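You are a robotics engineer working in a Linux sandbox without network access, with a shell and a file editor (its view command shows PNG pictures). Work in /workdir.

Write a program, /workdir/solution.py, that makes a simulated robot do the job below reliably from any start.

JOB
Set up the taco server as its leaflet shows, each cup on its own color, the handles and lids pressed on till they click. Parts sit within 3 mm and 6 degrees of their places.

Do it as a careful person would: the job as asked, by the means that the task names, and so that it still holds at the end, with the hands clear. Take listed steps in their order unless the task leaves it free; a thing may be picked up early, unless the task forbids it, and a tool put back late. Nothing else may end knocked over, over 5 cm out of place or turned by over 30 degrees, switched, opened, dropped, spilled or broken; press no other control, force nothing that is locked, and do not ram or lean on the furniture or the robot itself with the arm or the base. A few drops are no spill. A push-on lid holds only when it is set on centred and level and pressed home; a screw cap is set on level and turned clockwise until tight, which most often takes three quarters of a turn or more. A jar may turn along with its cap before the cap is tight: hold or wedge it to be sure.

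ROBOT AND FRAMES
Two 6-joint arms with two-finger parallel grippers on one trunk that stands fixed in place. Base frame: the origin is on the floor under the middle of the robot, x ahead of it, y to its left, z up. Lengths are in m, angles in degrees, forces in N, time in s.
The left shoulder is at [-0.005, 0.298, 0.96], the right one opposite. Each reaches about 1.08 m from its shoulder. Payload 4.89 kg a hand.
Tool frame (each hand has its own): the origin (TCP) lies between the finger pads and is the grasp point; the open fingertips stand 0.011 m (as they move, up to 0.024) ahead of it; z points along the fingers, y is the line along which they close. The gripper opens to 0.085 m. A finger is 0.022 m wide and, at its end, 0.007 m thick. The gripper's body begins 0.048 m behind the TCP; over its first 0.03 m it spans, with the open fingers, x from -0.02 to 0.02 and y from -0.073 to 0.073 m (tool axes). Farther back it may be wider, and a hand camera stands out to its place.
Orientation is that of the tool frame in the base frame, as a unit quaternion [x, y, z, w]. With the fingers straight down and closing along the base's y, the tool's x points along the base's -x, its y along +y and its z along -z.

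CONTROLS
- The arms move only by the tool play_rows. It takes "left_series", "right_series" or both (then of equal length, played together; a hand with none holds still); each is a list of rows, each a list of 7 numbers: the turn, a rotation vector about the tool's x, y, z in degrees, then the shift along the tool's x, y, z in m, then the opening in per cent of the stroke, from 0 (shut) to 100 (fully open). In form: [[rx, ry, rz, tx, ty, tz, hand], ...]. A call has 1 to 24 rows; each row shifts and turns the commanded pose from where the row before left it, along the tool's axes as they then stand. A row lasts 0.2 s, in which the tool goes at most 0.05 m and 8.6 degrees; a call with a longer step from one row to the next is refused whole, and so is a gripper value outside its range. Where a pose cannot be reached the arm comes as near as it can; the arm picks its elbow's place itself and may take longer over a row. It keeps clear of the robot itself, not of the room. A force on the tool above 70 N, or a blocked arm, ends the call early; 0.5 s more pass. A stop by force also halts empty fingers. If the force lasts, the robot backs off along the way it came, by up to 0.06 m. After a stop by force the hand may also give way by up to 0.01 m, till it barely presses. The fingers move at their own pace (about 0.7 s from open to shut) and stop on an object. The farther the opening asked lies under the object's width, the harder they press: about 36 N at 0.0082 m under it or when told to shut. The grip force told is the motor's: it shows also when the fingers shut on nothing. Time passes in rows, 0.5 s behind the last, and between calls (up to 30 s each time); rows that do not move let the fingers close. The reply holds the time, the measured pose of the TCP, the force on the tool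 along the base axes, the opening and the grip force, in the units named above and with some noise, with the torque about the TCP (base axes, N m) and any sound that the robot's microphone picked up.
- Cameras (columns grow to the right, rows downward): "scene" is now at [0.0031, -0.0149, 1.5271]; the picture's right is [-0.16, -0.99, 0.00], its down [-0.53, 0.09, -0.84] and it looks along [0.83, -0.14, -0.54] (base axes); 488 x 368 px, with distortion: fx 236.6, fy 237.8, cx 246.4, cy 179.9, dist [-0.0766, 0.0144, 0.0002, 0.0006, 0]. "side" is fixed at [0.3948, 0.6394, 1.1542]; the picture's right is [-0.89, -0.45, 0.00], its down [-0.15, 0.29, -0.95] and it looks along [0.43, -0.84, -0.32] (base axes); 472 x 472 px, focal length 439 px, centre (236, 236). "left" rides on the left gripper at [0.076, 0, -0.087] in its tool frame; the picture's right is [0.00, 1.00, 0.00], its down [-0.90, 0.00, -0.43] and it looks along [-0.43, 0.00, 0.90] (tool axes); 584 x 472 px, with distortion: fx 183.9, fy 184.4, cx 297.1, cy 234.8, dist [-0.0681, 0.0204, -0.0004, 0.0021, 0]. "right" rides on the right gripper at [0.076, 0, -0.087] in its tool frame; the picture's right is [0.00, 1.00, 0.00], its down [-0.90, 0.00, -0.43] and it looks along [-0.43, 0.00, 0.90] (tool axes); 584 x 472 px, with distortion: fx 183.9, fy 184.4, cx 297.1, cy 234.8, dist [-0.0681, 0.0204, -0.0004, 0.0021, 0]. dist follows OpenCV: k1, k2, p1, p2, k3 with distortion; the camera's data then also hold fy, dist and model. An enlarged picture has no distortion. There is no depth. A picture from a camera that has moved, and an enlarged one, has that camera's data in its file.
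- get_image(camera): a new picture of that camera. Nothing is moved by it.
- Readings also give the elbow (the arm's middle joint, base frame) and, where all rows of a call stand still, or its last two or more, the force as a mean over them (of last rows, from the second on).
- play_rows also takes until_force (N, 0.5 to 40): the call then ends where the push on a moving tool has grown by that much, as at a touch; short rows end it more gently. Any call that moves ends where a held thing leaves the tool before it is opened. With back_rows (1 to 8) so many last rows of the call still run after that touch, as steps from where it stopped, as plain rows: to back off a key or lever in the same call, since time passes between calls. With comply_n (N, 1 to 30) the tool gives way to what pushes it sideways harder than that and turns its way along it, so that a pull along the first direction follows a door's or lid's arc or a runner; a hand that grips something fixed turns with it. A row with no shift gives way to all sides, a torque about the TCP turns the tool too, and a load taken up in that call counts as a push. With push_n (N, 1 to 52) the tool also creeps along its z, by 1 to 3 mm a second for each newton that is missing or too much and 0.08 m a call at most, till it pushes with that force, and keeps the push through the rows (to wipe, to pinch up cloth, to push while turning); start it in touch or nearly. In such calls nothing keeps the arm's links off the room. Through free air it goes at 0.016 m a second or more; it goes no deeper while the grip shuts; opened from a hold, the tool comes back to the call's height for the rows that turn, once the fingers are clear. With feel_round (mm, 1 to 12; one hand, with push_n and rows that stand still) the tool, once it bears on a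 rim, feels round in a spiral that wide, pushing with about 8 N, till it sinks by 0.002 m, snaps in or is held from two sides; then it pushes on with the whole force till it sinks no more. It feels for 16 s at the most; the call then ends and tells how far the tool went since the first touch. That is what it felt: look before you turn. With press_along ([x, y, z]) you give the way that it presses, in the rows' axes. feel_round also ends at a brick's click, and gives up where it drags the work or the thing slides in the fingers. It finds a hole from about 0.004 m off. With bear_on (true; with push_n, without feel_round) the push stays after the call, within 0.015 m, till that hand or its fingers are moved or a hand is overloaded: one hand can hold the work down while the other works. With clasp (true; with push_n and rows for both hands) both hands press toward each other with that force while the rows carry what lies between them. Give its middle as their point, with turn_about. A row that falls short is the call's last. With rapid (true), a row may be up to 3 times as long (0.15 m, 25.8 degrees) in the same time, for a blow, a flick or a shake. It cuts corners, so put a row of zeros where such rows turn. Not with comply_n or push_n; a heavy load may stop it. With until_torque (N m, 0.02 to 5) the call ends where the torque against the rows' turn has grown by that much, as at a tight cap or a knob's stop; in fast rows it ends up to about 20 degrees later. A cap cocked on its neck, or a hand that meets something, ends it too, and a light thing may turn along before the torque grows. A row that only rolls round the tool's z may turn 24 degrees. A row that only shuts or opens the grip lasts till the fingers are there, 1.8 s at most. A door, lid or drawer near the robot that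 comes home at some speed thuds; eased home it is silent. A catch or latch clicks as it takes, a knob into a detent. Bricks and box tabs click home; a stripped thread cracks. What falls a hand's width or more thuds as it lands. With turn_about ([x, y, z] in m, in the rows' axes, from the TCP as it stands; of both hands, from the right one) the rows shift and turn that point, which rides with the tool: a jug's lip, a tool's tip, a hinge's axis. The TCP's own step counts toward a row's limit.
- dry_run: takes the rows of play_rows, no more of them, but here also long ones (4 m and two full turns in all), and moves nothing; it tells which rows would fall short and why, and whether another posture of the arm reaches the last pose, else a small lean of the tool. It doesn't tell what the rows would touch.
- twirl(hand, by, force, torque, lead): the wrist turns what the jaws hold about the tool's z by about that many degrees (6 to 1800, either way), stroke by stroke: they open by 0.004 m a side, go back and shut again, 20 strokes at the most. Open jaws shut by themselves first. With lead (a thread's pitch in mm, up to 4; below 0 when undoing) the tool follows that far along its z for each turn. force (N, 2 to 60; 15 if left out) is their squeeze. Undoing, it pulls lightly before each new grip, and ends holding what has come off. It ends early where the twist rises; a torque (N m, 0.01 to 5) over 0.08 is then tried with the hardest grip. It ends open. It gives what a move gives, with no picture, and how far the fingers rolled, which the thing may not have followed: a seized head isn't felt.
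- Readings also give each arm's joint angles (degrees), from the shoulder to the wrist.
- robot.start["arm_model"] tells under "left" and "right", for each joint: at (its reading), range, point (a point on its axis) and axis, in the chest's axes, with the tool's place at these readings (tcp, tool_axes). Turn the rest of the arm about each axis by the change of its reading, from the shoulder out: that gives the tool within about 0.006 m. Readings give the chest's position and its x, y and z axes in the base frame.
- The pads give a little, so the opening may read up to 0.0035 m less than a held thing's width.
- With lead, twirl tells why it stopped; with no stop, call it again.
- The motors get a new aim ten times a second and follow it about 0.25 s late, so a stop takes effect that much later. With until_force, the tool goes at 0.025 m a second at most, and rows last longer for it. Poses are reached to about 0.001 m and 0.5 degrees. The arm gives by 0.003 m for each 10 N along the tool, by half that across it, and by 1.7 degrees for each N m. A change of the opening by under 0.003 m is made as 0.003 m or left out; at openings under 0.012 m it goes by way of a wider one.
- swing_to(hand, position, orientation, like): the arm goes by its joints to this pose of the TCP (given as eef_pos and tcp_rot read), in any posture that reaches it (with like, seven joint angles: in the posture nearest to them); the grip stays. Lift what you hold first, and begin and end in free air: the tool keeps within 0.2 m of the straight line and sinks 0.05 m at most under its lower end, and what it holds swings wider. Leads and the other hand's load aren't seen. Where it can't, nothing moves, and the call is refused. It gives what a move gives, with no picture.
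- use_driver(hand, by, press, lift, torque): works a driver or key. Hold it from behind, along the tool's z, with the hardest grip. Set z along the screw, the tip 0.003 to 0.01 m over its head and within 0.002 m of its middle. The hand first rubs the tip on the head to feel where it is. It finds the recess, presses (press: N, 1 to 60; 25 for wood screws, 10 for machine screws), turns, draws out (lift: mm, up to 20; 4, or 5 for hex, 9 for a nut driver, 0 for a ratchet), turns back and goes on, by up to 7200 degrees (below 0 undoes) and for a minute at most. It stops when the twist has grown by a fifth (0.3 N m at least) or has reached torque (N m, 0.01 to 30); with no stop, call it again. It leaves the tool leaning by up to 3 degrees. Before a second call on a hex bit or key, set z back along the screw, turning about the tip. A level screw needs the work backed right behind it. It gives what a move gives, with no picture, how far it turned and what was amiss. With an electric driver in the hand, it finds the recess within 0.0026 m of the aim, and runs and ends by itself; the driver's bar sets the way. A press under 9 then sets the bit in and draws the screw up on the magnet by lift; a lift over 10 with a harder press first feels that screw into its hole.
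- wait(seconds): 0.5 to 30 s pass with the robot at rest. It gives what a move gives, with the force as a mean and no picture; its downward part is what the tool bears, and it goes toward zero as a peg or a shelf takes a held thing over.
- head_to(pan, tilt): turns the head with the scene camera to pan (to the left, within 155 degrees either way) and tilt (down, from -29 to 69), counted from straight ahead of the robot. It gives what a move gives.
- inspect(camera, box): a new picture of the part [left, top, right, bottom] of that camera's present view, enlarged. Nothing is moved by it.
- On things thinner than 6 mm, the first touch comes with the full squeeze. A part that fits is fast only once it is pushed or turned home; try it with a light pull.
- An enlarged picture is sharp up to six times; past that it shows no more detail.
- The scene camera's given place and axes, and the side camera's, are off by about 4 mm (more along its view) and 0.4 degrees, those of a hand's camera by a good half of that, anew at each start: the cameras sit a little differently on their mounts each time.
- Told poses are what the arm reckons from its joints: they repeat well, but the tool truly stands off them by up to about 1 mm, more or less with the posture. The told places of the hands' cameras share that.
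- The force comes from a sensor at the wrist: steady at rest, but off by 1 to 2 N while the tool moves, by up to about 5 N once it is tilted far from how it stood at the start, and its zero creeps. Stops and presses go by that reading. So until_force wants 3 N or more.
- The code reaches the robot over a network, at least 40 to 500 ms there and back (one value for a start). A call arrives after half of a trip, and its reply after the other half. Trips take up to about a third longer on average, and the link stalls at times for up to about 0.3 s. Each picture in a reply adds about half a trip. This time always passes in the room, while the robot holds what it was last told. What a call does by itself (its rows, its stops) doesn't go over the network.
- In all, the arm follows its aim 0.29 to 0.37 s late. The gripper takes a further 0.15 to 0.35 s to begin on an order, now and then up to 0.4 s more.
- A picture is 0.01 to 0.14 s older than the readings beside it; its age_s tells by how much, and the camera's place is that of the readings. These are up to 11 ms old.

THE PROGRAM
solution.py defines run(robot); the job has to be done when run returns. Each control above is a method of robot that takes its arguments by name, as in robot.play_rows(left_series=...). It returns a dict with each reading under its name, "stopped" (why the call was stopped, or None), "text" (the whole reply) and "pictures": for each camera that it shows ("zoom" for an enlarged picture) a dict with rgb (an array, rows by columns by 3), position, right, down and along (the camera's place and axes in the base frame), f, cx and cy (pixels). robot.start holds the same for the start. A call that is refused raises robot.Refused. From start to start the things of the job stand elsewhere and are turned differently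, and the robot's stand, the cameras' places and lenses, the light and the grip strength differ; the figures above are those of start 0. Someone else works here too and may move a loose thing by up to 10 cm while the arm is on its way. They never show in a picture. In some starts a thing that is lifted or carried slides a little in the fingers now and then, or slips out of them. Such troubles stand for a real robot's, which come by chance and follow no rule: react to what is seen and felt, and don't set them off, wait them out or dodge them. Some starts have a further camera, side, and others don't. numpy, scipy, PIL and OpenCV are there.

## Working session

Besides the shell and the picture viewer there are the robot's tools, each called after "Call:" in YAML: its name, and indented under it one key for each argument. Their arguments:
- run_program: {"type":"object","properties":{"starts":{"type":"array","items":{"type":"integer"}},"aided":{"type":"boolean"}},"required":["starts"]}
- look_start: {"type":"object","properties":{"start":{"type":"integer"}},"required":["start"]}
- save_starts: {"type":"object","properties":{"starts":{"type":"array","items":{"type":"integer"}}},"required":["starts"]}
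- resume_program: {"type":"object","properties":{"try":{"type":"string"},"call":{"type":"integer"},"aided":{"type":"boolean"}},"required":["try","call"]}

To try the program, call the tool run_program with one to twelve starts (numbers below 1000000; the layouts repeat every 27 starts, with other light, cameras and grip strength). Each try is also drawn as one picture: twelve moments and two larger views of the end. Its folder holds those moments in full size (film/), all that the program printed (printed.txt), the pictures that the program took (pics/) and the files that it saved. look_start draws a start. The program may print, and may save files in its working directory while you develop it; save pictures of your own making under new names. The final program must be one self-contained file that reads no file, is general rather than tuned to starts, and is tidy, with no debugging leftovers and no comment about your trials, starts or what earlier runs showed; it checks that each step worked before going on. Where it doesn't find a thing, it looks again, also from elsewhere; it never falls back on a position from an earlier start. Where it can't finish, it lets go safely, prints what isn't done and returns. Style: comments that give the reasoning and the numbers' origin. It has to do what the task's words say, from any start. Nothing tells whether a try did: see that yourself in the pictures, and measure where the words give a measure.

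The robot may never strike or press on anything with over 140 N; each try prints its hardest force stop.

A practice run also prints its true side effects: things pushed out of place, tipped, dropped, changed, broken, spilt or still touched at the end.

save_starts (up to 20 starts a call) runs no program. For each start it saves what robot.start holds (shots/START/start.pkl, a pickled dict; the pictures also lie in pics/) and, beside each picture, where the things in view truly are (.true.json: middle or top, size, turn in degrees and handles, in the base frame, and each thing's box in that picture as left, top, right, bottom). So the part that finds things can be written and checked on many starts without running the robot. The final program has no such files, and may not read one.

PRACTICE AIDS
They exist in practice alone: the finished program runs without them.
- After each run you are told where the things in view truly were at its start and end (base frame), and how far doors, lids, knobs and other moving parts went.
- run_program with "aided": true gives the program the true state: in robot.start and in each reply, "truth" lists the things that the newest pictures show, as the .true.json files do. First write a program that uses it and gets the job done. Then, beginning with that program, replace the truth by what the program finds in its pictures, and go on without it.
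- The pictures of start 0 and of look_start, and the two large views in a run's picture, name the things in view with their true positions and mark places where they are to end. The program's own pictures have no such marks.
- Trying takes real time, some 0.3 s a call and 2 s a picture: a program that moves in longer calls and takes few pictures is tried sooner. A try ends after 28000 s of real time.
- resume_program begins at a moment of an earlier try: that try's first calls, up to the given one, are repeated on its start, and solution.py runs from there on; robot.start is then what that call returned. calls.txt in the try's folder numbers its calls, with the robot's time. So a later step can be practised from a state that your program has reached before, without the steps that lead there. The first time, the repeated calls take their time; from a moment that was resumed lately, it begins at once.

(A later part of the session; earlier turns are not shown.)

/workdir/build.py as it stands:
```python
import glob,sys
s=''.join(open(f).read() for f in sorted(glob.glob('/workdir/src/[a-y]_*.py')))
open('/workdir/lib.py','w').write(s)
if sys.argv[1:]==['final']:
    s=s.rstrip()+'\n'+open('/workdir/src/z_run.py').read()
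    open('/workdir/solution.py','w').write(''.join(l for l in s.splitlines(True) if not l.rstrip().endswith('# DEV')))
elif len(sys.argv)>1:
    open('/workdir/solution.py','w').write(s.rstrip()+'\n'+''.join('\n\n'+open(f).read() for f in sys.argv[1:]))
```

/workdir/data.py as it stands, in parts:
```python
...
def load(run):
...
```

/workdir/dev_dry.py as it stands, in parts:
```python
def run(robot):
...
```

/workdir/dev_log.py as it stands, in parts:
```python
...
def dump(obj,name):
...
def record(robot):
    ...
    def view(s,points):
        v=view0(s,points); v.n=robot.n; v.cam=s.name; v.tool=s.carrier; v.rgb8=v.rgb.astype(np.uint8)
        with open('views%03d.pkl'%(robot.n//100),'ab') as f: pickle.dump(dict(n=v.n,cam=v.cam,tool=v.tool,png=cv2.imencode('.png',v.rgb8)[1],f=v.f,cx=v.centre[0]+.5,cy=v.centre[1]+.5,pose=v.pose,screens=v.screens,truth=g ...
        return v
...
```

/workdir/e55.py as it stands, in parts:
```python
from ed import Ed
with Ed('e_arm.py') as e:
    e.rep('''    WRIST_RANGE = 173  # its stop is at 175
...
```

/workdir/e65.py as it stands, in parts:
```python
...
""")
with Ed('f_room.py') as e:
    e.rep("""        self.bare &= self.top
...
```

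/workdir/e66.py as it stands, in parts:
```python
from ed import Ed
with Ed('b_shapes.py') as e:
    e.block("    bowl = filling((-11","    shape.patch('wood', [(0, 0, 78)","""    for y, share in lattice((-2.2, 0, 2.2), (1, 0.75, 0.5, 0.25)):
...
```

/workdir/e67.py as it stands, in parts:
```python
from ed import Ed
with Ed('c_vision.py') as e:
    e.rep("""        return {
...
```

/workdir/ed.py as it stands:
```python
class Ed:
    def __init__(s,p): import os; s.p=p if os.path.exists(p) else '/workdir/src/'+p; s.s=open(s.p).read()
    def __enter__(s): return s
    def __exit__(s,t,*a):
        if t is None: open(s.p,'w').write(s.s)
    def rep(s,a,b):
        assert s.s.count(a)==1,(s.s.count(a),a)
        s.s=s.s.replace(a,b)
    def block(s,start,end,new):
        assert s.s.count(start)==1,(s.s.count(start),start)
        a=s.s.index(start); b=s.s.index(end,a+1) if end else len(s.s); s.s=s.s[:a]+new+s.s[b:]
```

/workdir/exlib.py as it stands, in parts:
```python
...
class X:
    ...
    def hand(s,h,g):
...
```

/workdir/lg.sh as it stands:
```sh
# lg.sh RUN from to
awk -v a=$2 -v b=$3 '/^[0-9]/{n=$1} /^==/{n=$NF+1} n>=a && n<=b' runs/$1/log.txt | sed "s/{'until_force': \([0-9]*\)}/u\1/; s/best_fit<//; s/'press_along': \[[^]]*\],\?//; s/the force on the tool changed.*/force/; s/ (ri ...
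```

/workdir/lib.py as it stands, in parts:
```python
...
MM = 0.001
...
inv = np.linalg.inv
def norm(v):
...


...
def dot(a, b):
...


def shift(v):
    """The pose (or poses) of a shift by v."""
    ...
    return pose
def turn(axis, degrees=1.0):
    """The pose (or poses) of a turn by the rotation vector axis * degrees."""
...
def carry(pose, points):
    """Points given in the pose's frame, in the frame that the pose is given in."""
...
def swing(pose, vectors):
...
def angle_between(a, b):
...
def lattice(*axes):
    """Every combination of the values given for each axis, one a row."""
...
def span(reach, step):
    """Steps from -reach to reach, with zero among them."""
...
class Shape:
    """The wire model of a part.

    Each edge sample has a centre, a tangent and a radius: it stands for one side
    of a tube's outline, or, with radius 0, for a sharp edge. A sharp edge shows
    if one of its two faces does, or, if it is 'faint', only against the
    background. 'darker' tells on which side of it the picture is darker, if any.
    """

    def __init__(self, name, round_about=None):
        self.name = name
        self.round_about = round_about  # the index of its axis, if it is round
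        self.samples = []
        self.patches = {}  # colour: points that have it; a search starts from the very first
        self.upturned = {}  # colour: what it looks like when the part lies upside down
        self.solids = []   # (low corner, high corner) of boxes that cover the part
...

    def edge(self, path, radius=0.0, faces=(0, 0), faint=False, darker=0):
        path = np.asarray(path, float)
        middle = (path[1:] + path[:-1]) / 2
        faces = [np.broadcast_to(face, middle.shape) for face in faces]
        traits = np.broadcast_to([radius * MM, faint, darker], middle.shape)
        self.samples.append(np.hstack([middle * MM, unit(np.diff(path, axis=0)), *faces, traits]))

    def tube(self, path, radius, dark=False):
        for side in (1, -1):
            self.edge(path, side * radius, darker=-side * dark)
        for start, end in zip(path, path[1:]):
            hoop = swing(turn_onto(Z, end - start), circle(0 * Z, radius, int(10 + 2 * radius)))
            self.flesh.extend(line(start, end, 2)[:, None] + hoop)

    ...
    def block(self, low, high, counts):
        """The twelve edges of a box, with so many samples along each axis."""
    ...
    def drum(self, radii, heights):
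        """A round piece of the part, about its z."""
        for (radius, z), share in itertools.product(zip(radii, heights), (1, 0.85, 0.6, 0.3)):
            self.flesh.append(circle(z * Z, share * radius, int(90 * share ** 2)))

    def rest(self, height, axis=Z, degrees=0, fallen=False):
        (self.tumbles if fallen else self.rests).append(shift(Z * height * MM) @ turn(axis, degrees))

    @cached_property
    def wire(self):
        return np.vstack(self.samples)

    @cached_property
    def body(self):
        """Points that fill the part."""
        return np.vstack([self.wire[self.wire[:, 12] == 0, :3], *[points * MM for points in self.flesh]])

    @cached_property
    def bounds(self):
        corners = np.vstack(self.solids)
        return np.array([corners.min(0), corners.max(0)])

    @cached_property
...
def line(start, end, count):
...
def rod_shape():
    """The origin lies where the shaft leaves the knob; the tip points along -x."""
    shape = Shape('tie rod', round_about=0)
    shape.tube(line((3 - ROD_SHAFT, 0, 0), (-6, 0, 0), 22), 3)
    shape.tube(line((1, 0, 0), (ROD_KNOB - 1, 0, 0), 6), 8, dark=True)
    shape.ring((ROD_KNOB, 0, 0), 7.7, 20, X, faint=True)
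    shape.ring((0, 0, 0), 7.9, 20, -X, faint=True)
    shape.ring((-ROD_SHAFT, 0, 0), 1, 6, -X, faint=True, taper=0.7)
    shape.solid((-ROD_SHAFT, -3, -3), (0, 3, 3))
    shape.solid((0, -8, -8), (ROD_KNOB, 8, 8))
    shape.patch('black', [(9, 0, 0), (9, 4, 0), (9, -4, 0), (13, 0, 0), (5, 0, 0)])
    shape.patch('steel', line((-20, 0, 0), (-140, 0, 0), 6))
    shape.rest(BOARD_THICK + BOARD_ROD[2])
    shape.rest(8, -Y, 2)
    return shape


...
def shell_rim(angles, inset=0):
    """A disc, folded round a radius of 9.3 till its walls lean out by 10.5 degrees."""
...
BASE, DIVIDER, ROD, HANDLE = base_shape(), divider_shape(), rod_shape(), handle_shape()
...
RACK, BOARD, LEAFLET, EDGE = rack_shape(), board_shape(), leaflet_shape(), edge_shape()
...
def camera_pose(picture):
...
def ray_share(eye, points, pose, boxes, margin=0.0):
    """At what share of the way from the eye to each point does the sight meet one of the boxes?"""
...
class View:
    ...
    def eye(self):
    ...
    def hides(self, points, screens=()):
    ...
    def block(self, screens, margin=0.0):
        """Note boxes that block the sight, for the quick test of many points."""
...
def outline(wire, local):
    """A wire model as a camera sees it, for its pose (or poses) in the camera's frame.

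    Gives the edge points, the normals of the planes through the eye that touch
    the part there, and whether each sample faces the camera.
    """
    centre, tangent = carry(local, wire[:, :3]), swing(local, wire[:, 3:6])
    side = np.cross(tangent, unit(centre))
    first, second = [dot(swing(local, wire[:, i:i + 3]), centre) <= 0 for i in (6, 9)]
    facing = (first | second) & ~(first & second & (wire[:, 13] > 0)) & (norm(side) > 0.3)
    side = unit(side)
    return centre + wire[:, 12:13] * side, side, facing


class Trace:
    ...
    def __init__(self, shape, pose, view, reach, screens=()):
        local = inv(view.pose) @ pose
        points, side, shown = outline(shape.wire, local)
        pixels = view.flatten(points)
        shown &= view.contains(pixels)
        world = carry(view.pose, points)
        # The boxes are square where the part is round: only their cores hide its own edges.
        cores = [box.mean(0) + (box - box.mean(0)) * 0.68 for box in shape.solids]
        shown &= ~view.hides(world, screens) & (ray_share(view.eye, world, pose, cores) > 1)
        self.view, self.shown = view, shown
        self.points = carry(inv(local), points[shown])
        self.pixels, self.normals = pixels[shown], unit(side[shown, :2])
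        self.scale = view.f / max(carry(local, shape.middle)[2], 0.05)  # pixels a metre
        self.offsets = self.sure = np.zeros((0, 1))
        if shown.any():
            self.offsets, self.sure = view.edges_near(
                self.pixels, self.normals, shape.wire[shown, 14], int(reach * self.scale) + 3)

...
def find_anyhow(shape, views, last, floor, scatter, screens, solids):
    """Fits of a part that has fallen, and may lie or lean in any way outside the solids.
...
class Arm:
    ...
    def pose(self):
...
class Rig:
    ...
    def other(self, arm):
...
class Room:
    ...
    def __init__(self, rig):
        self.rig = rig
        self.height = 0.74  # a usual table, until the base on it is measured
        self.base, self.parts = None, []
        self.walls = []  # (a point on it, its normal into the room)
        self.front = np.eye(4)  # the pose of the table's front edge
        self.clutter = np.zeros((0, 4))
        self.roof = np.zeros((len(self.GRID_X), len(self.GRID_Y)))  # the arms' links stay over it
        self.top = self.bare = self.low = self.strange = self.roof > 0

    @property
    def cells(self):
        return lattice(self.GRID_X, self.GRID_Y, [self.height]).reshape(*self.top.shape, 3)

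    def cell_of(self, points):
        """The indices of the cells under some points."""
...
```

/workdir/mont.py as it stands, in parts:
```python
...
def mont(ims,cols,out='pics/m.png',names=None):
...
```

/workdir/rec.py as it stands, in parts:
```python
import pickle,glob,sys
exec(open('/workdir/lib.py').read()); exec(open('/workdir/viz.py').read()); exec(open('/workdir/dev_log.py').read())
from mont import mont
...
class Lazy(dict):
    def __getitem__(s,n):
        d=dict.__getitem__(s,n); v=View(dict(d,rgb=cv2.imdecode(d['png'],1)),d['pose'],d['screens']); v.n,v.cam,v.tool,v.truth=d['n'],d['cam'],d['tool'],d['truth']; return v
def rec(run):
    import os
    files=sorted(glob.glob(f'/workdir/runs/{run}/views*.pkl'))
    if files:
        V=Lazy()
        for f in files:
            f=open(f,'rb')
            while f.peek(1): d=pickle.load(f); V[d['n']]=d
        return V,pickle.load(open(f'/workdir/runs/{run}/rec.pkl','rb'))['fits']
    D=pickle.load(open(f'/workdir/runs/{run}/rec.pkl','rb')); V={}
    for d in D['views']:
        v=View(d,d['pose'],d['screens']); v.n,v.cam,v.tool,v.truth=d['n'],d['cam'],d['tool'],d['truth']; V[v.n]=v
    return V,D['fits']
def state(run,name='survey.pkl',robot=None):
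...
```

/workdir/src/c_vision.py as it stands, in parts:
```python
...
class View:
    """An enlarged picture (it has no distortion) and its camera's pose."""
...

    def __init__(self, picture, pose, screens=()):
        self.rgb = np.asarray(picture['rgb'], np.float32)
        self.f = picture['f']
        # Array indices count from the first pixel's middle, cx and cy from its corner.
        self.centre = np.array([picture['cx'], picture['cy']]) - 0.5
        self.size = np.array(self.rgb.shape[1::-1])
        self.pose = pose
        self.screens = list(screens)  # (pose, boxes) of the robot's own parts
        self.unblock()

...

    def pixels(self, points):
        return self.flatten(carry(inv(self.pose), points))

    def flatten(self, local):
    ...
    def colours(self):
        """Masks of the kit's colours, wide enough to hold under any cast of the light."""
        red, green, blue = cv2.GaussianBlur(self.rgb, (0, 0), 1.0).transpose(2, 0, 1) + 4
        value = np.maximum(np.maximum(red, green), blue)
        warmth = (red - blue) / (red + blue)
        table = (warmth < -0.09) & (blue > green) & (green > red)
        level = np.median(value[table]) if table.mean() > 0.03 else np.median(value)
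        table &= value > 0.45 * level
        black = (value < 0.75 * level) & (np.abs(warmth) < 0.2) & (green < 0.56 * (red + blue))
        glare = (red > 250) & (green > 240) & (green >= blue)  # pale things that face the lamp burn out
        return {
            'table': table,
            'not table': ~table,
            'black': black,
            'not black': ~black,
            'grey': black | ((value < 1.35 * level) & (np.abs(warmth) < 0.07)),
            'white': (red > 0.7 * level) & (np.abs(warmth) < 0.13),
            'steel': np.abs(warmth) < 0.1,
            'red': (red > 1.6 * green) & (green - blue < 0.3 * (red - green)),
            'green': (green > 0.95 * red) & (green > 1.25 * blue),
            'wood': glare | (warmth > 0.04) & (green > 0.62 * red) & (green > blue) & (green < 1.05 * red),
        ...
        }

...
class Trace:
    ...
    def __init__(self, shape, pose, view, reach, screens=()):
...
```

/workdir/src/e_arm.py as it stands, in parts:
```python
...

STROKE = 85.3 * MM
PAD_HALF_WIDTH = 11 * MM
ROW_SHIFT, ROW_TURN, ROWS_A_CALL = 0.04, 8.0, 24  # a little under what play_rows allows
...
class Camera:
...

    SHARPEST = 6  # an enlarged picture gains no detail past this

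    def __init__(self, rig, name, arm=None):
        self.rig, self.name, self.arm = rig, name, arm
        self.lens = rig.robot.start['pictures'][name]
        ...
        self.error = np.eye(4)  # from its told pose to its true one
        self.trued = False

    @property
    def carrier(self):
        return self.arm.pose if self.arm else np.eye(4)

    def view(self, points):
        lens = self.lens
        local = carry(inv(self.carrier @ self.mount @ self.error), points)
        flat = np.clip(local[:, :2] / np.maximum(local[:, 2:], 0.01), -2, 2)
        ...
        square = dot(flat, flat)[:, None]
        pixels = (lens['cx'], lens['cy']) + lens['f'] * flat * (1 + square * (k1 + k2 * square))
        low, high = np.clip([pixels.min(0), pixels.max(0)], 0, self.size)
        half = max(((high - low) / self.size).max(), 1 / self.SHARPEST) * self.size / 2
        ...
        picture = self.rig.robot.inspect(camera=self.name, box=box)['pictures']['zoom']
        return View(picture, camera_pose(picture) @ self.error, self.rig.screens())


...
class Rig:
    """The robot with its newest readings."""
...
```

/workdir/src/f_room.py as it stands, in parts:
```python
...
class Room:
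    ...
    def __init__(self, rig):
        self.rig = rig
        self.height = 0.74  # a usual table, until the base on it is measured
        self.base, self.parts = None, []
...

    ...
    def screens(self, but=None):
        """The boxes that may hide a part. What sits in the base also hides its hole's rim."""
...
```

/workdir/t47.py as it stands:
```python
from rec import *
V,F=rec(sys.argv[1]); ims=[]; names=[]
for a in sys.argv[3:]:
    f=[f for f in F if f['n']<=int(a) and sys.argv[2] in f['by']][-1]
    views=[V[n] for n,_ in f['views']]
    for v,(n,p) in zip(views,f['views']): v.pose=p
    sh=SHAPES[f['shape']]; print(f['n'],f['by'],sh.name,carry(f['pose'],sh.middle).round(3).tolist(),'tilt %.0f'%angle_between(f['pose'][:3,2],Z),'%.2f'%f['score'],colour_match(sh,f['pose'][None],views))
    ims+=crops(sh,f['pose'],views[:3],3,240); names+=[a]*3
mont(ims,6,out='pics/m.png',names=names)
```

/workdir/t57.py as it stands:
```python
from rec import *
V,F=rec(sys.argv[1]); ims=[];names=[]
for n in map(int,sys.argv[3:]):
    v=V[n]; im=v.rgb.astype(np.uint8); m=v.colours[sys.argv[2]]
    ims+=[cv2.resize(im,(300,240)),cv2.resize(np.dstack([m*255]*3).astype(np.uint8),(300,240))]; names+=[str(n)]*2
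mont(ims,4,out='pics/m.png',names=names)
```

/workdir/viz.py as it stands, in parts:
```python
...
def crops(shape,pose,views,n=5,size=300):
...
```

```bash
cd /workdir && cat > t63.py <<'E'
from rec import *
np.set_printoptions(precision=3)
def pix(lens,pose,points):
    local = carry(inv(pose), points)
    flat = np.clip(local[:, :2] / np.maximum(local[:, 2:], 0.01), -2, 2)
    k1, k2 = lens.get('dist', (0, 0))[:2]
    square = dot(flat, flat)[:, None]
    return (lens['cx'], lens['cy']) + lens['f'] * flat * (1 + square * (k1 + k2 * square))
def tint(lens):
    p=pix(lens,camera_pose(lens),lattice(np.arange(.6,1,.005),np.arange(-.8,.6,.005),[.74]))
    size=np.array(lens['rgb'].shape[1::-1]); c,r=p[((p>0)&(p<size)).all(1)].astype(int).T
    rgb=cv2.blur(lens['rgb'].astype(np.float32),(3,3))[r,c]+4; t=rgb/rgb[:,1:2]
    t=t[np.argsort(t[:,0]/t[:,2])]; return np.median(t[len(t)//10:len(t)//3],0)
R={}
for f in sorted(glob.glob('shots/*/start.pkl')):
    s=pickle.load(open(f,'rb')); n=int(f.split('/')[1]); o=[]
    for cam in ('scene','right','left'):
        c=tint(s['pictures'][cam]); R.setdefault(cam,[]).append([c[0],c[2],(c[0]-c[2])/(c[0]+c[2]),n]); o.append(R[cam][-1][2])
    if 20<n<100: print(n,np.round(o,2),end='; ')
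for cam,r in R.items():
    r=np.array(r); print(cam,len(r)); print(np.percentile(r[:,:3],[0,10,50,90,100],axis=0).T, r[np.argsort(r[:,2])[[0,-1]],3])
E
python3 t63.py
```

```text
30 [-0.19 -0.2  -0.19]; 33 [-0.16 -0.13 -0.15]; 35 [-0.2  -0.24 -0.3 ]; 40 [-0.16 -0.15 -0.24]; 41 [-0.19 -0.2  -0.15]; 45 [-0.13 -0.11 -0.16]; 46 [-0.12 -0.13 -0.12]; 54 [-0.14 -0.14 -0.19]; 55 [-0.16 -0.1  -0.15]; 56 [-0.2  -0.16 -0.2 ]; 67 [-0.18 -0.11 -0.19]; 71 [-0.21 -0.16 -0.14]; 86 [-0.2  -0.15 -0.19]; 92 [-0.2  -0.19 -0.2 ]; scene 54
[[ 0.792  0.831  0.856  0.892  0.915]
 [ 1.117  1.156  1.212  1.252  1.279]
 [-0.22  -0.201 -0.167 -0.131 -0.108]] [  9. 144.]
right 54
[[ 0.781  0.814  0.855  0.894  0.948]
 [ 1.111  1.137  1.177  1.225  1.295]
 [-0.237 -0.199 -0.155 -0.125 -0.1  ]] [35. 55.]
left 54
[[ 0.731  0.83   0.846  0.885  0.917]
 [ 1.111  1.14   1.199  1.239  1.371]
 [-0.305 -0.197 -0.17  -0.137 -0.109]] [ 35. 147.]
```

```bash
cd /workdir && cat > e68.py <<'E'
from ed import Ed
with Ed('c_vision.py') as e:
    e.rep("""    def __init__(self, picture, pose, screens=()):
        self.rgb = np.asarray(picture['rgb'], np.float32)
""","""    def __init__(self, picture, pose, screens, cast):
        self.rgb, self.cast = np.asarray(picture['rgb'], np.float32), cast
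""")
    e.rep("""        \"\"\"Masks of the kit's colours, wide enough to hold under any cast of the light.\"\"\"
        red, green, blue = cv2.GaussianBlur(self.rgb, (0, 0), 1.0).transpose(2, 0, 1) + 4
""","""        \"\"\"Masks of the kit's colours, wide enough to hold in light and shade.\"\"\"
        smooth = cv2.GaussianBlur(self.rgb, (0, 0), 1.0) + 4
        glare = (smooth[..., :2] > (250, 240)).all(-1)  # pale things that face the lamp burn out
        red, green, blue = (smooth / self.cast).transpose(2, 0, 1)
""")
    e.rep("""        glare = (red > 250) & (green > 240) & (green >= blue)  # pale things that face the lamp burn out
""","")
with Ed('e_arm.py') as e:
    e.rep("""    SHARPEST = 6  # an enlarged picture gains no detail past this
""","""    SHARPEST = 6  # an enlarged picture gains no detail past this
    TABLE_TINT = np.float32([0.85, 1, 1.2])  # the table's blue, as cameras see it on average
""")
    e.rep("""        self.trued = False

    @property
    def carrier""","""        self.trued = False
        self.cast = self.colour_cast()

    @property
    def carrier""")
    e.rep("""    def view(self, points):
        lens = self.lens
""","""    def pixels(self, points):
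        lens = self.lens
""")
    e.rep("""        pixels = (lens['cx'], lens['cy']) + lens['f'] * flat * (1 + square * (k1 + k2 * square))
""","""        return (lens['cx'], lens['cy']) + lens['f'] * flat * (1 + square * (k1 + k2 * square))

    def colour_cast(self):
        \"\"\"The camera's gain in each colour. The bluest third of what lies ahead of the robot is table.\"\"\"
        pixels = self.pixels(lattice(np.arange(0.6, 1, 0.005), span(0.7, 0.005), [USUAL_HEIGHT]))
        columns, rows = pixels[((pixels > 0) & (pixels < self.size)).all(1)].astype(int).T
        rgb = cv2.blur(np.float32(self.lens['rgb']), (3, 3))[rows, columns] + 4
        rgb = rgb[np.argsort(rgb[:, 0] / rgb[:, 2])[len(rgb) // 10:len(rgb) // 3]]
        tint = np.median([self.TABLE_TINT, *(rgb / rgb[:, 1:2])], 0)
        return (tint / self.TABLE_TINT) ** 0.7  # the rest may be sheen or shade

    def view(self, points):
        pixels = self.pixels(points)
""")
    e.rep("self.error, self.rig.screens())","self.error, self.rig.screens(), self.cast)")
    e.rep("""STROKE = 85.3 * MM
""","""USUAL_HEIGHT = 0.74  # of a table; it is measured later, with the base on it
STROKE = 85.3 * MM
""")
with Ed('f_room.py') as e:
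    e.rep("self.height = 0.74  # a usual table, until the base on it is measured","self.height = USUAL_HEIGHT")
import re
s=open('dev_log.py').read(); s=s.replace("pose=v.pose,screens=v.screens,truth","pose=v.pose,screens=v.screens,cast=v.cast,truth"); open('dev_log.py','w').write(s)
s=open('rec.py').read()
s=s.replace("v=View(dict(d,rgb=cv2.imdecode(d['png'],1)),d['pose'],d['screens'])","v=View(dict(d,rgb=cv2.imdecode(d['png'],1)),d['pose'],d['screens'],d['cast'] if 'cast' in d else s.casts.get(d['cam'],np.float32(1)))")
s=s.replace("        V=Lazy()\n","""        V=Lazy(); V.casts={}; sp='/workdir/shots/%s/start.pkl'%run.split('start')[1]
        if os.path.exists(sp):
            class R_: start=pickle.load(open(sp,'rb'))
            r=Rig(R_); V.casts={c.name:c.cast for c in (r.head,r.arms[0].camera,r.arms[1].camera)}
""")
open('rec.py','w').write(s)
E
python3 e68.py && python3 build.py && python3 t57.py 034_start55 table 33 31 23 36; grep -n "View(" mock.py dry.py dev_dry.py; cat >> t59.py <<'E'
    dump(job,f'runs/{run}/job1.pkl')
E
sed -i 's/n=min(int(re.findall(r.job(\\d+).,f)\[0\]) for f in glob.glob(f.runs\/{run}\/job\*.pkl.))/n=min(k for k in [int(re.findall(r"job(\\d+)",f)[0]) for f in glob.glob(f"runs\/{run}\/job*.pkl")] if k>1)/' t59.py; python3 t59.py 034_start55 034_start71
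```

```text
034_start55 23 23 0.0 mm white cup 53s
034_start71 23 23 0.0 mm board 53s
```

View /workdir/pics/m.png

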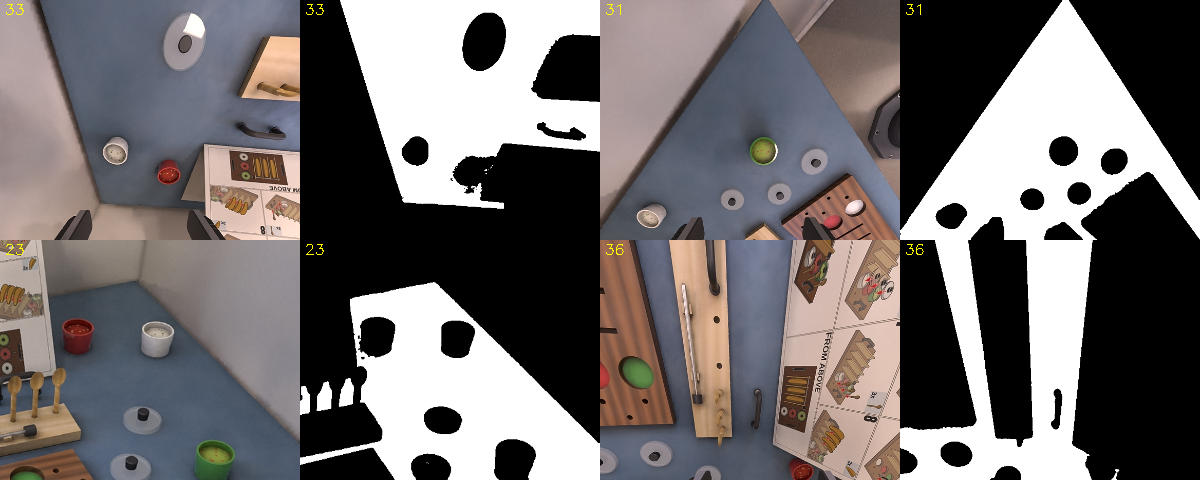

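```bash
cd /workdir && python3 t62.py 034_start55:1:1.08:-.6:.25 034_start55:1:.9:-.15:.55 034_start71:1:.9:-.15:.55; sed -i 's/job224/job1/' t61.py; python3 t61.py | grep 'True (\|True (' | head
```

```text
2 tilt 44 head 1 camup False True (None, inf) gap clutter -2.4 parts 2.6
3 tilt 44 head 1 camup True True (None, inf) gap clutter -2.4 parts 2.6
349 tilt 44 head -14 camup False True (None, inf) gap clutter -10.3 parts -7.2
378 tilt 44 head 1 camup True True (None, inf) gap clutter -2.4 parts 2.6
379 tilt 44 head 1 camup False True (None, inf) gap clutter -2.4 parts 2.6
692 tilt 44 head -14 camup False True (None, inf) gap clutter -10.3 parts -7.2
```

View /workdir/pics/m.png

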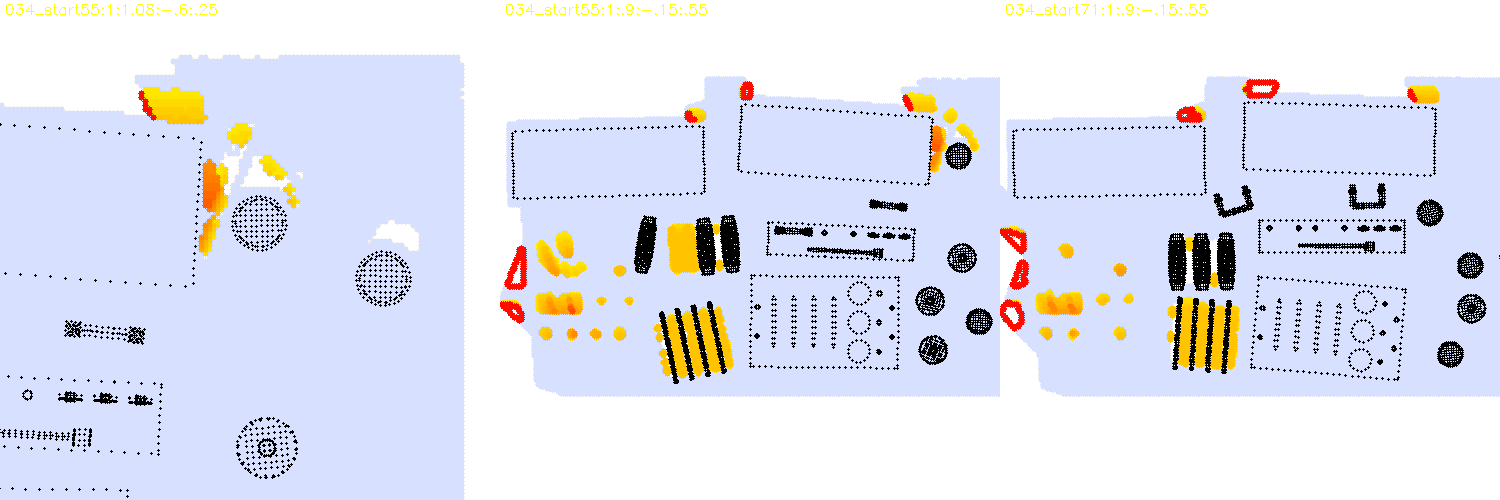

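```bash
cd /workdir && cat > t64.py <<'E'
import glob,re
for f in sorted(glob.glob('runs/0[23]*/log.txt')):
    L=open(f).read().splitlines(); cur=''; sl=[]; n=0
    for l in L:
        if l.startswith('=='): cur=l.split()[-2]; n+=1
        if l.startswith('!!') and re.search('left the tool|did not come along|not seen in the hand',l): sl.append(cur[:3]+('L' if 'along' in l else 'C' if 'left the' in l else '?'))
    if n>7: print(f[5:-8],n,' '.join(sl),end=' | ')
E
python3 t64.py; echo; bash lg.sh 034_start71 66 73 150 | grep -v fit; bash lg.sh 034_start71 100 106 150 | grep -v fit;  bash lg.sh 034_start71 250 262 170
```

```text
021_start3 17  | 021_start6 17  | 022_start13 15 lidC | 022_start4 15  | 022_start9 14 cupC | 023_start1 19 spoL | 023_start11 19 cupC | 023_start5 19 divL | 023_start7 19 lidC | 025_start112 19  | 025_start37 19  | 025_start38 19  | 025_start39 19  | 025_start44 19  | 026_start14 19  | 026_start15 40  | 026_start16 22  | 026_start59 13 divC | 026_start65 28  | 029_start27 27  | 029_start28 24  | 029_start29 23  | 029_start34 22 hanL | 029_start36 25  | 031_start36 9  | 032_start33 8  | 032_start35 13 divC | 032_start40 10  | 032_start41 10  | 033_start45 25  | 033_start46 22  | 033_start67 21 cupC | 033_start86 20 spoL | 033_start92 21  | 034_start45 25  | 034_start54 25  | 034_start55 13  | 034_start56 25  | 034_start71 31 divL divC divC divL divC | 
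66 r 11 25.8 [.714, -.026, .8521] F [.1, .7, -.2] w .022 .0 
68 r 4 21.1 [.7137, -.0271, .8522] F [.1, .5, -.1] w .0181 .1 
69 r 4 21.1 u10 [.7136, -.0271, .8017] F [-.2, -.1, .4] w .0181 .1 
70 r 1 .0 [.7135, -.0271, .8017] F [-.2, .2, .2] w .006 34.7 
71 r 5 .0 [.7141, -.0269, .8275] F [.2, .4, -.3] w .0 28.7 stopped in row 5: the held thing left the tool 
!! Trying again: the divider did not come along.
72 r 4 .0 [.7141, -.0269, .8275] F [.4, .1, -.2] w .0 28.8 
73 r 1 21.1 [.7141, -.0269, .8275] F [.3, .1, -.1] w .0181 .0 
100 r 4 21.1 [.7223, -.0265, .8526] F [-.2, .8, .4] w .0181 .0 
101 r 4 21.1 u10 [.7153, -.0262, .803] F [.2, .1, -.2] w .0181 .1 
102 r 1 .0 [.7157, -.0259, .8033] F [.0, .1, .4] w .006 35.4 
103 r 5 .0 [.7153, -.0259, .828] F [.5, .6, -.1] w .006 34.7 
104 r 15 .0 [.719, -.097, .8711] F [-.1, .4, -.3] w .0 29.2 stopped in row 5: the held thing left the tool 
!! Trying again: stopped in row 5: the held thing left the tool.
105 r 4 .0 [.719, -.0972, .8711] F [.3, .4, .5] w .0 28.9 
106 r 1 21.1 [.719, -.0972, .871] F [.1, .3, .3] w .0181 .1 
== divider 250
 misfit divider [-208. -37.5 -8.1] 53.1
>> divider tilt 53 at [ .713 -.044 .768] edge(r w42 t37>0 c225) 15s
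 misfit divider [-401.2 -177. -33.2] 117.4
251 r 15 68.0 [.6358, -.0013, .8262] F [.1, -2.2, .0] w .058 .1 
 fit divider look .46 [59] [ 1.2 -0. 1.9 -.5 0. .2]
 fit divider look .51 [59] [ 1.9 -1.5 2.7 -.3 -0. .2]
253 r 4 63.3 [.6359, -.0042, .8269] F [-.2, -2.1, -.3] w .054 .0 
254 r 4 63.3 u10 [.6337, -.0344, .787] F [-.3, -2.2, -.1] w .054 .0 
255 r 1 37.5 [.6336, -.0342, .7871] F [.0, -2.2, -.3] w .0412 35.7 
256 r 5 37.5 [.6338, -.0343, .8118] F [.0, -1.7, -.9] w .0412 34.8 
257 r 18 37.5 [.5849, .2401, .7866] F [.0, -.5, -.1] w .0412 35.1 
258 r 10 37.5 u6 [.5863, .2403, .7633] F [.2, -.7, 1.3] w .0295 .1 thud stopped in row 10: the held thing left the tool 
259 r 1 63.3 [.5864, .2403, .7633] F [.5, -.6, .3] w .0536 .1 
260 r 6 63.3 [.5853, .2405, .8135] F [.5, -.5, .0] w .0536 .0 
261 r 18 63.3 [.6232, .0884, .9114] F [.7, .8, -.3] w .0536 .1 
```

```bash
cd /workdir && bash lg.sh 034_start71 128 134 150 | grep -v misfit; bash lg.sh 034_start71 180 186 150| grep -v 'misfit\|is_home\|base'; bash lg.sh 034_start71 437 455 150| grep -v 'misfit\|is_home\|base'; python3 t47.py 034_start71 'close_look' 128 376; cp pics/m.png pics/m1.png; python3 t47.py 034_start71 'look' 440 475; python3 -c "
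import cv2,numpy as np
cv2.imwrite('pics/m.png',np.vstack([cv2.imread('pics/m1.png'),cv2.imread('pics/m.png')]))"
```

```text
== divider 128
>> divider tilt 53 at [ .713 -.044 .768] edge(r w37 t0>37 c289) 309s
129 r 15 62.5 [.793, -.0538, .8285] F [.5, .1, .8] w .0528 .0 
 fit divider look .79 [71] [ .2 -.1 .5 -.1 0. 0. ]
 fit divider look .80 [71] [ .2 -.1 .5 -.1 0. 0. ]
131 r 4 57.8 [.793, -.0538, .8286] F [.2, -.1, .4] w .0489 .0 
132 r 4 57.8 u10 [.7937, -.0541, .8159] F [.1, .2, 2.4] w .0491 .2 stopped in row 2: force
133 r 2 57.8 [.7914, -.0542, .8278] F [.7, .2, -.1] w .0489 .1 
!! Trying again: the fingers met something on their way to the divider.
134 r 10 57.8 [.7436, -.1167, .9101] F [1.1, .9, .0] w .0489 .1 
== divider 180
>> divider tilt 53 at [ .713 -.044 .768] edge(r w42 t37>0 c225) 22s
181 r 17 68.0 [.6362, -.0007, .8268] F [.1, -2.5, -.6] w .058 .0 
 fit divider look .89 [59] [ 0. -.3 -.2 -.1 0. .1]
 fit divider look .90 [59] [-.1 -.3 -.2 -.2 0. .2]
183 r 4 63.3 [.6362, -.0007, .827] F [.3, -2.1, -.3] w .054 .1 
184 r 4 63.3 u10 [.634, -.0282, .7924] F [-.2, -1.7, .1] w .054 .5 stopped in row 4: force
185 r 4 63.3 [.6361, -.0011, .8267] F [.3, -2.2, -.8] w .054 .0 
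!! Trying again: the fingers met something on their way to the divider.
186 r 14 63.3 [.7446, -.1171, .9107] F [.2, .7, -.6] w .054 .1 
== divider 437
>> divider tilt 90 at [ .743 -.187 .762] edge(r w52 t0>0 c141) 12s
438 r 12 79.7 [.7426, -.1871, .8314] F [.8, .2, -.2] w .068 .0 
 fit divider look .36 [80] [-0. 0. -1.1 -.1 -0. 0. ]
 fit divider look .37 [80] [-0. 0. -1.2 -.1 -0. 0. ]
!! Trying again: the divider needs another grip.
440 r 10 79.7 [.7791, -.3245, .9414] F [.5, -.4, -.2] w .068 .1 
== divider 442
>> divider tilt 90 at [ .743 -.188 .762] edge(r w52 t0>0 c172) 12s
443 r 12 79.7 [.7588, -.1892, .8308] F [.6, -.3, -.3] w .068 .0 
 fit divider look .37 [80] [-0. .2 -.1 -0. 0. -0. ]
 fit divider look .37 [80] [-0. .8 -.1 -.1 -0. -0. ]
!! Trying again: the divider needs another grip.
445 r 10 79.7 [.7791, -.3234, .9418] F [.7, -.1, .1] w .068 .2 
== divider 447
>> divider tilt 90 at [ .744 -.188 .762] edge(r w52 t0>0 c189) 12s
448 r 12 79.7 [.7512, -.1892, .8323] F [.7, -.5, .4] w .068 .0 
 fit divider look .37 [80] [-0. 0. .1 0. -0. 0. ]
 fit divider look .37 [80] [-0. .1 .1 0. -0. 0. ]
450 r 4 75.0 [.7512, -.1892, .8324] F [1.1, -.3, .4] w .064 .0 
451 r 4 75.0 u10 [.7516, -.1891, .7826] F [1.0, -.4, .2] w .064 .0 
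452 r 1 49.2 [.7515, -.1892, .7826] F [.8, -.3, .2] w .042 .1 
453 r 1 75.0 [.7515, -.1892, .7826] F [.8, -.2, .0] w .064 .0 
454 r 7 75.0 [.7518, -.1894, .8328] F [.4, .3, -.4] w .064 .0 
!! Trying again: the jaws missed the divider.
455 r 9 75.0 [.7757, -.2604, .9112] F [1.1, .7, -.4] w .064 .0 
125 free_fit<close_look divider [0.717, -0.043, 0.743] tilt 90 0.28 [0.92]
373 free_fit<close_look divider [0.732, -0.252, 0.763] tilt 90 0.06 [1.]
439 best_fit<look divider [0.743, -0.188, 0.762] tilt 90 0.37 [1.]
472 free_fit<close_look divider [0.717, -0.184, 0.763] tilt 90 0.19 [0.68]
```

View /workdir/pics/m.png

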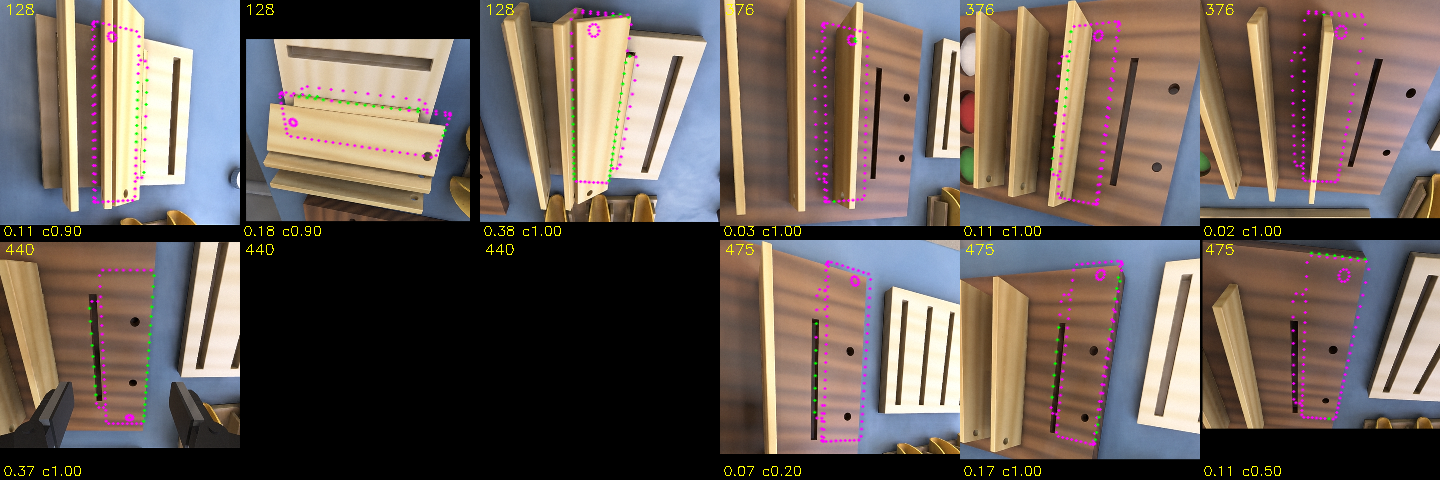

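```bash
cd /workdir && for r in 45 56 54; do echo "-- $r"; grep '^==\|^!!\|^>>' runs/034_start$r/log.txt | grep -i 'shell\|!!' | grep -v '^==\|tilt [01] ' | cut -c1-110; done; bash lg.sh 034_start45 558 616 120 | grep 'fit' | cut -c11-70 | awk 'NR%3==1'; cat > t65.py <<'E'
from rec import *
ims=[];names=[]
for a in sys.argv[1:]:
    run,n0,n1,x,y=a.split(':'); V,F=rec(run); p=np.array([float(x),float(y),.76])
    for n in [k for k in sorted(V) if int(n0)<=k<=int(n1)][:6]:
        v=V[n]; c=v.pixels(p); r=.09*v.f/carry(inv(v.pose),p)[2]
        M=np.array([[120/r,0,120-c[0]*120/r],[0,120/r,120-c[1]*120/r]]); ims.append(cv2.warpAffine(v.rgb.astype(np.uint8),M,(240,240))); names.append(str(n))
mont(ims,6,out='pics/m.png',names=names)
E
python3 t65.py 034_start45:560:575:.841:-.131 034_start56:607:622:.834:-.127
```

```text
-- 45
!! Trying again: DROP shell.
>> shell tilt 6 at [ 0.777 -0.188  0.793] seat(r w34 t6>0 c16) 0s
!! Trying again: DROP shell.
>> shell tilt 14 at [ 0.762 -0.277  0.8  ] seat(r w34 t14>0 c16) 0s
!! Trying again: DROP shell.
!! Trying again: the fallen shell is not in sight.
!! Trying again: no shell is in sight and in reach.
!! Trying again: no shell is in sight and in reach.
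!! Trying again: no shell is in sight and in reach.
!! Trying again: no shell is in sight and in reach.
!! Stopped: a step cannot be finished
!! ['shell']
-- 56
!! Trying again: DROP shell.
>> shell tilt 84 at [ 0.813 -0.127  0.759] edge(r w53 t21>16 c159) 15s
>> shell tilt 80 at [0.591 0.127 0.752] seat(r w34 t80>8 c51) 0s
!! Trying again: DROP shell.
>> shell tilt 14 at [ 0.765 -0.289  0.801] seat(r w34 t14>0 c16) 0s
!! Trying again: DROP shell.
!! Trying again: the fallen shell is not in sight.
!! Trying again: no shell is in sight and in reach.
!! Trying again: no shell is in sight and in reach.
>> shell tilt 99 at [ 0.828 -0.128  0.761] edge(r w44 t20>29 c178) 47s
!! Trying again: the jaws missed the shell.
>> shell tilt 85 at [ 0.83  -0.128  0.758] edge(r w49 t21>29 c182) 12s
!! Trying again: the jaws missed the shell.
!! Stopped: a step cannot be finished
!! ['shell']
-- 54
!! Trying again: the handle is not in its place.
!! Trying again: DROP spoon.
!! Trying again: DROP spoon.
!! Trying again: DROP shell.
>> shell tilt 4 at [ 0.837 -0.132  0.787] seat(r w34 t15>15 c22) 0s
!! Trying again: DROP shell.
!! Trying again: the shell has shifted.
!! ALL DONE
 free_fit<find_anyhow .28 [67, 67, 74, 66, 55, 50] [ 3.5 .8 
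 free_fit<find_anyhow .28 [67, 67, 74, 66, 55, 50] [ 3.5 .8 
 free_fit<find_anyhow .30 [71, 47, 65, 68, 69, 73] [ 2.1 1.9
 free_fit<find_anyhow .30 [71, 47, 65, 68, 69, 73] [ 2.1 1.9
 free_fit<find_anyhow .26 [61, 63, 71, 68, 65, 57] [ 3.3 -.6
 free_fit<close_look .24 [81, 76, 82, 77] [ 3. 1.9 1. 2.6 -2
 free_fit<find_anyhow .31 [68, 68, 67, 67, 52, 46] [ 1.5 .3 
 free_fit<find_anyhow .28 [68, 70, 71, 65, 57, 54] [ .3 -.9 
free_fit<find .46 [443] [ 0. -.1 -0. -.1 -0. -0. ]
```

View /workdir/pics/m.png

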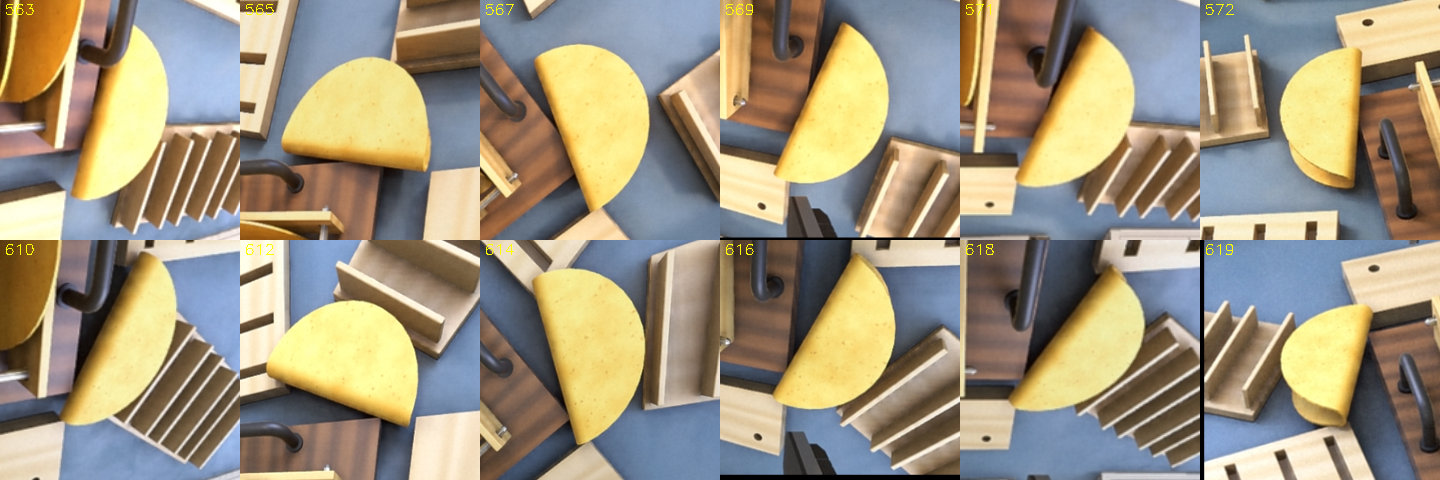

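```bash
cd /workdir && cp lib.py lib_old.py && cat > e69.py <<'E'
from ed import Ed
with Ed('b_shapes.py') as e:
    e.rep("""    of a tube's outline, or, with radius 0, for a sharp edge. A sharp edge shows
    if one of its two faces does, or, if it is 'faint', only against the
    background. 'darker' tells on which side of it the picture is darker, if any.
""","""    of a tube's outline, or, with radius 0, for a sharp edge. It shows if one or
    both of its two faces do, or, with 'only', if just so many do: a faint edge
    shows only against the background. 'darker' tells its darker side, if any.
""")
    e.rep("""faces=(0, 0), faint=False, darker=0):""","""faces=(0, 0), only=0, darker=0):""")
    e.rep("[radius * MM, faint, darker]","[radius * MM, only, darker]")
    e.rep("""    @cached_property
    def bounds(self):""","""    @cached_property
    def blinds(self):
        \"\"\"Poses and boxes that hide the part's own edges: its solids' cores, as it may be round.\"\"\"
        return [(np.eye(4), [box.mean(0) + (box - box.mean(0)) * 0.68 for box in self.solids])]

    @cached_property
    def bounds(self):""")
    e.rep("""    for side in (1, -1):
        shape.edge(shell_rim(side * np.linspace(40, 140, 15), inset=2.2))
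""","""    walls = []
    for side in (1, -1):
        shape.edge(shell_rim(side * np.linspace(40, 140, 15), inset=2.2))
        flanks = swing(turn(Y, (12, -12)), -side * X)
        shape.edge(line((0, -54, 10), (0, 54, 10), 14), side * 9.3, flanks, only=2)  # the fold
        walls.append(shift(10 * MM * Z) @ turn(Y, side * 10.5) @ shift(side * 8.2 * MM * X))
    rim = carry(inv(walls[0]), shell_rim(np.linspace(14, 82, 12)) * MM) - MM
    shape.blinds = [(wall, [[(-0.1 * MM, -y, -6 * MM), (0.1 * MM, y, z)] for _, y, z in rim])
                    for wall in walls]
    shape.twins += [a @ inv(b) for a, b in (walls, walls[::-1])]  # one wall taken for the other
""")
s=open('src/b_shapes.py').read().replace('faint=True','only=1'); open('src/b_shapes.py','w').write(s)
with Ed('c_vision.py') as e:
    e.rep("""    first, second = [dot(swing(local, wire[:, i:i + 3]), centre) <= 0 for i in (6, 9)]
    facing = (first | second) & ~(first & second & (wire[:, 13] > 0)) & (norm(side) > 0.3)
""","""    faces = sum(dot(swing(local, wire[:, i:i + 3]), centre) <= 0 for i in (6, 9))
    facing = np.where(wire[:, 13], faces == wire[:, 13], faces > 0) & (norm(side) > 0.3)
""")
    e.rep("""        # The boxes are square where the part is round: only their cores hide its own edges.
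        cores = [box.mean(0) + (box - box.mean(0)) * 0.68 for box in shape.solids]
        shown &= ~view.hides(world, screens) & (ray_share(view.eye, world, pose, cores) > 1)
""","""        shown &= ~view.hides(world, screens)
        for place, boxes in shape.blinds:
            shown &= ray_share(view.eye, world, pose @ place, boxes) > 1
""")
E
python3 e69.py && python3 build.py && cat > t66.py <<'E'
# retrace: t66.py RUN:n  (n = call of the setback)
from rec import *
ims=[];names=[]
for a in sys.argv[1:]:
    run,n=a.split(':'); n=int(n); V,F=rec(run); job=state(run,f'job{n}.pkl'); room=job.room; part=job.hand.part; arm=job.hand.arm
    last=arm.pose@arm.hold if arm.held else part.pose; shape=part.shape; room.parts.remove(part)
    ks=[k for k in sorted(V) if k>n][:6]; views=[V[k] for k in ks]
    for v in views: v.block(room.screens())
    fellow = [shape.bounds + [[-4 * MM], [4 * MM]]]
    solids = [(other.pose, fellow if other.shape is shape else other.shape.solids) for other in room.parts if other.shape not in (BASE, BOARD)]
    t=time.time(); fits=find_anyhow(shape,views,last,room.height,.03,room.screens(),solids)
    f=max(fits,key=lambda f:f.score); m=carry(f.pose,shape.middle)
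    tr=min([np.array(x.get('middle',(0,0,0))) for x in views[-1].truth],key=lambda p:norm(p-m))
    print(a,'%.2f'%f.score,(m*1e3).round(),'off',((m-tr)*1e3).round(1),'tilt %.0f'%angle_between(f.pose[:3,2],Z),np.sort([f.score for f in fits])[::-1][:7],'%.0fs'%(time.time()-t))
    ims+=crops(shape,f.pose,views,3,240); names+=[a]*3
mont(ims,6,out='pics/m.png',names=names)
E
python3 t66.py 034_start45:558 034_start56:605 034_start56:378 033_start45:371 034_start45:465 033_start46:367 2>&1 | tail
```

```text
034_start45:558 0.19 [ 760. -297.  811.] off [ 760.3 -296.6  811.2] tilt 6 [0.19 0.18 0.18 0.17 0.17 0.11 0.1 ] 10s
034_start56:605 0.59 [ 827. -128.  761.] off [ 826.9 -128.2  761.4] tilt 97 [0.59 0.59 0.59 0.59] 8s
034_start56:378 0.64 [ 813. -127.  760.] off [ 812.9 -127.   759.9] tilt 83 [0.64 0.64 0.64 0.64] 7s
033_start45:371 0.49 [ 816. -104.  757.] off [ 815.8 -103.6  757. ] tilt 78 [0.49 0.43 0.42 0.42] 7s
034_start45:465 0.71 [ 763. -277.  800.] off [ 762.6 -277.   800.3] tilt 14 [0.71 0.71 0.71 0.71] 11s
033_start46:367 0.62 [821. -71. 784.] off [820.7 -71.  783.7] tilt 34 [0.62 0.62 0.62 0.62] 8s
```

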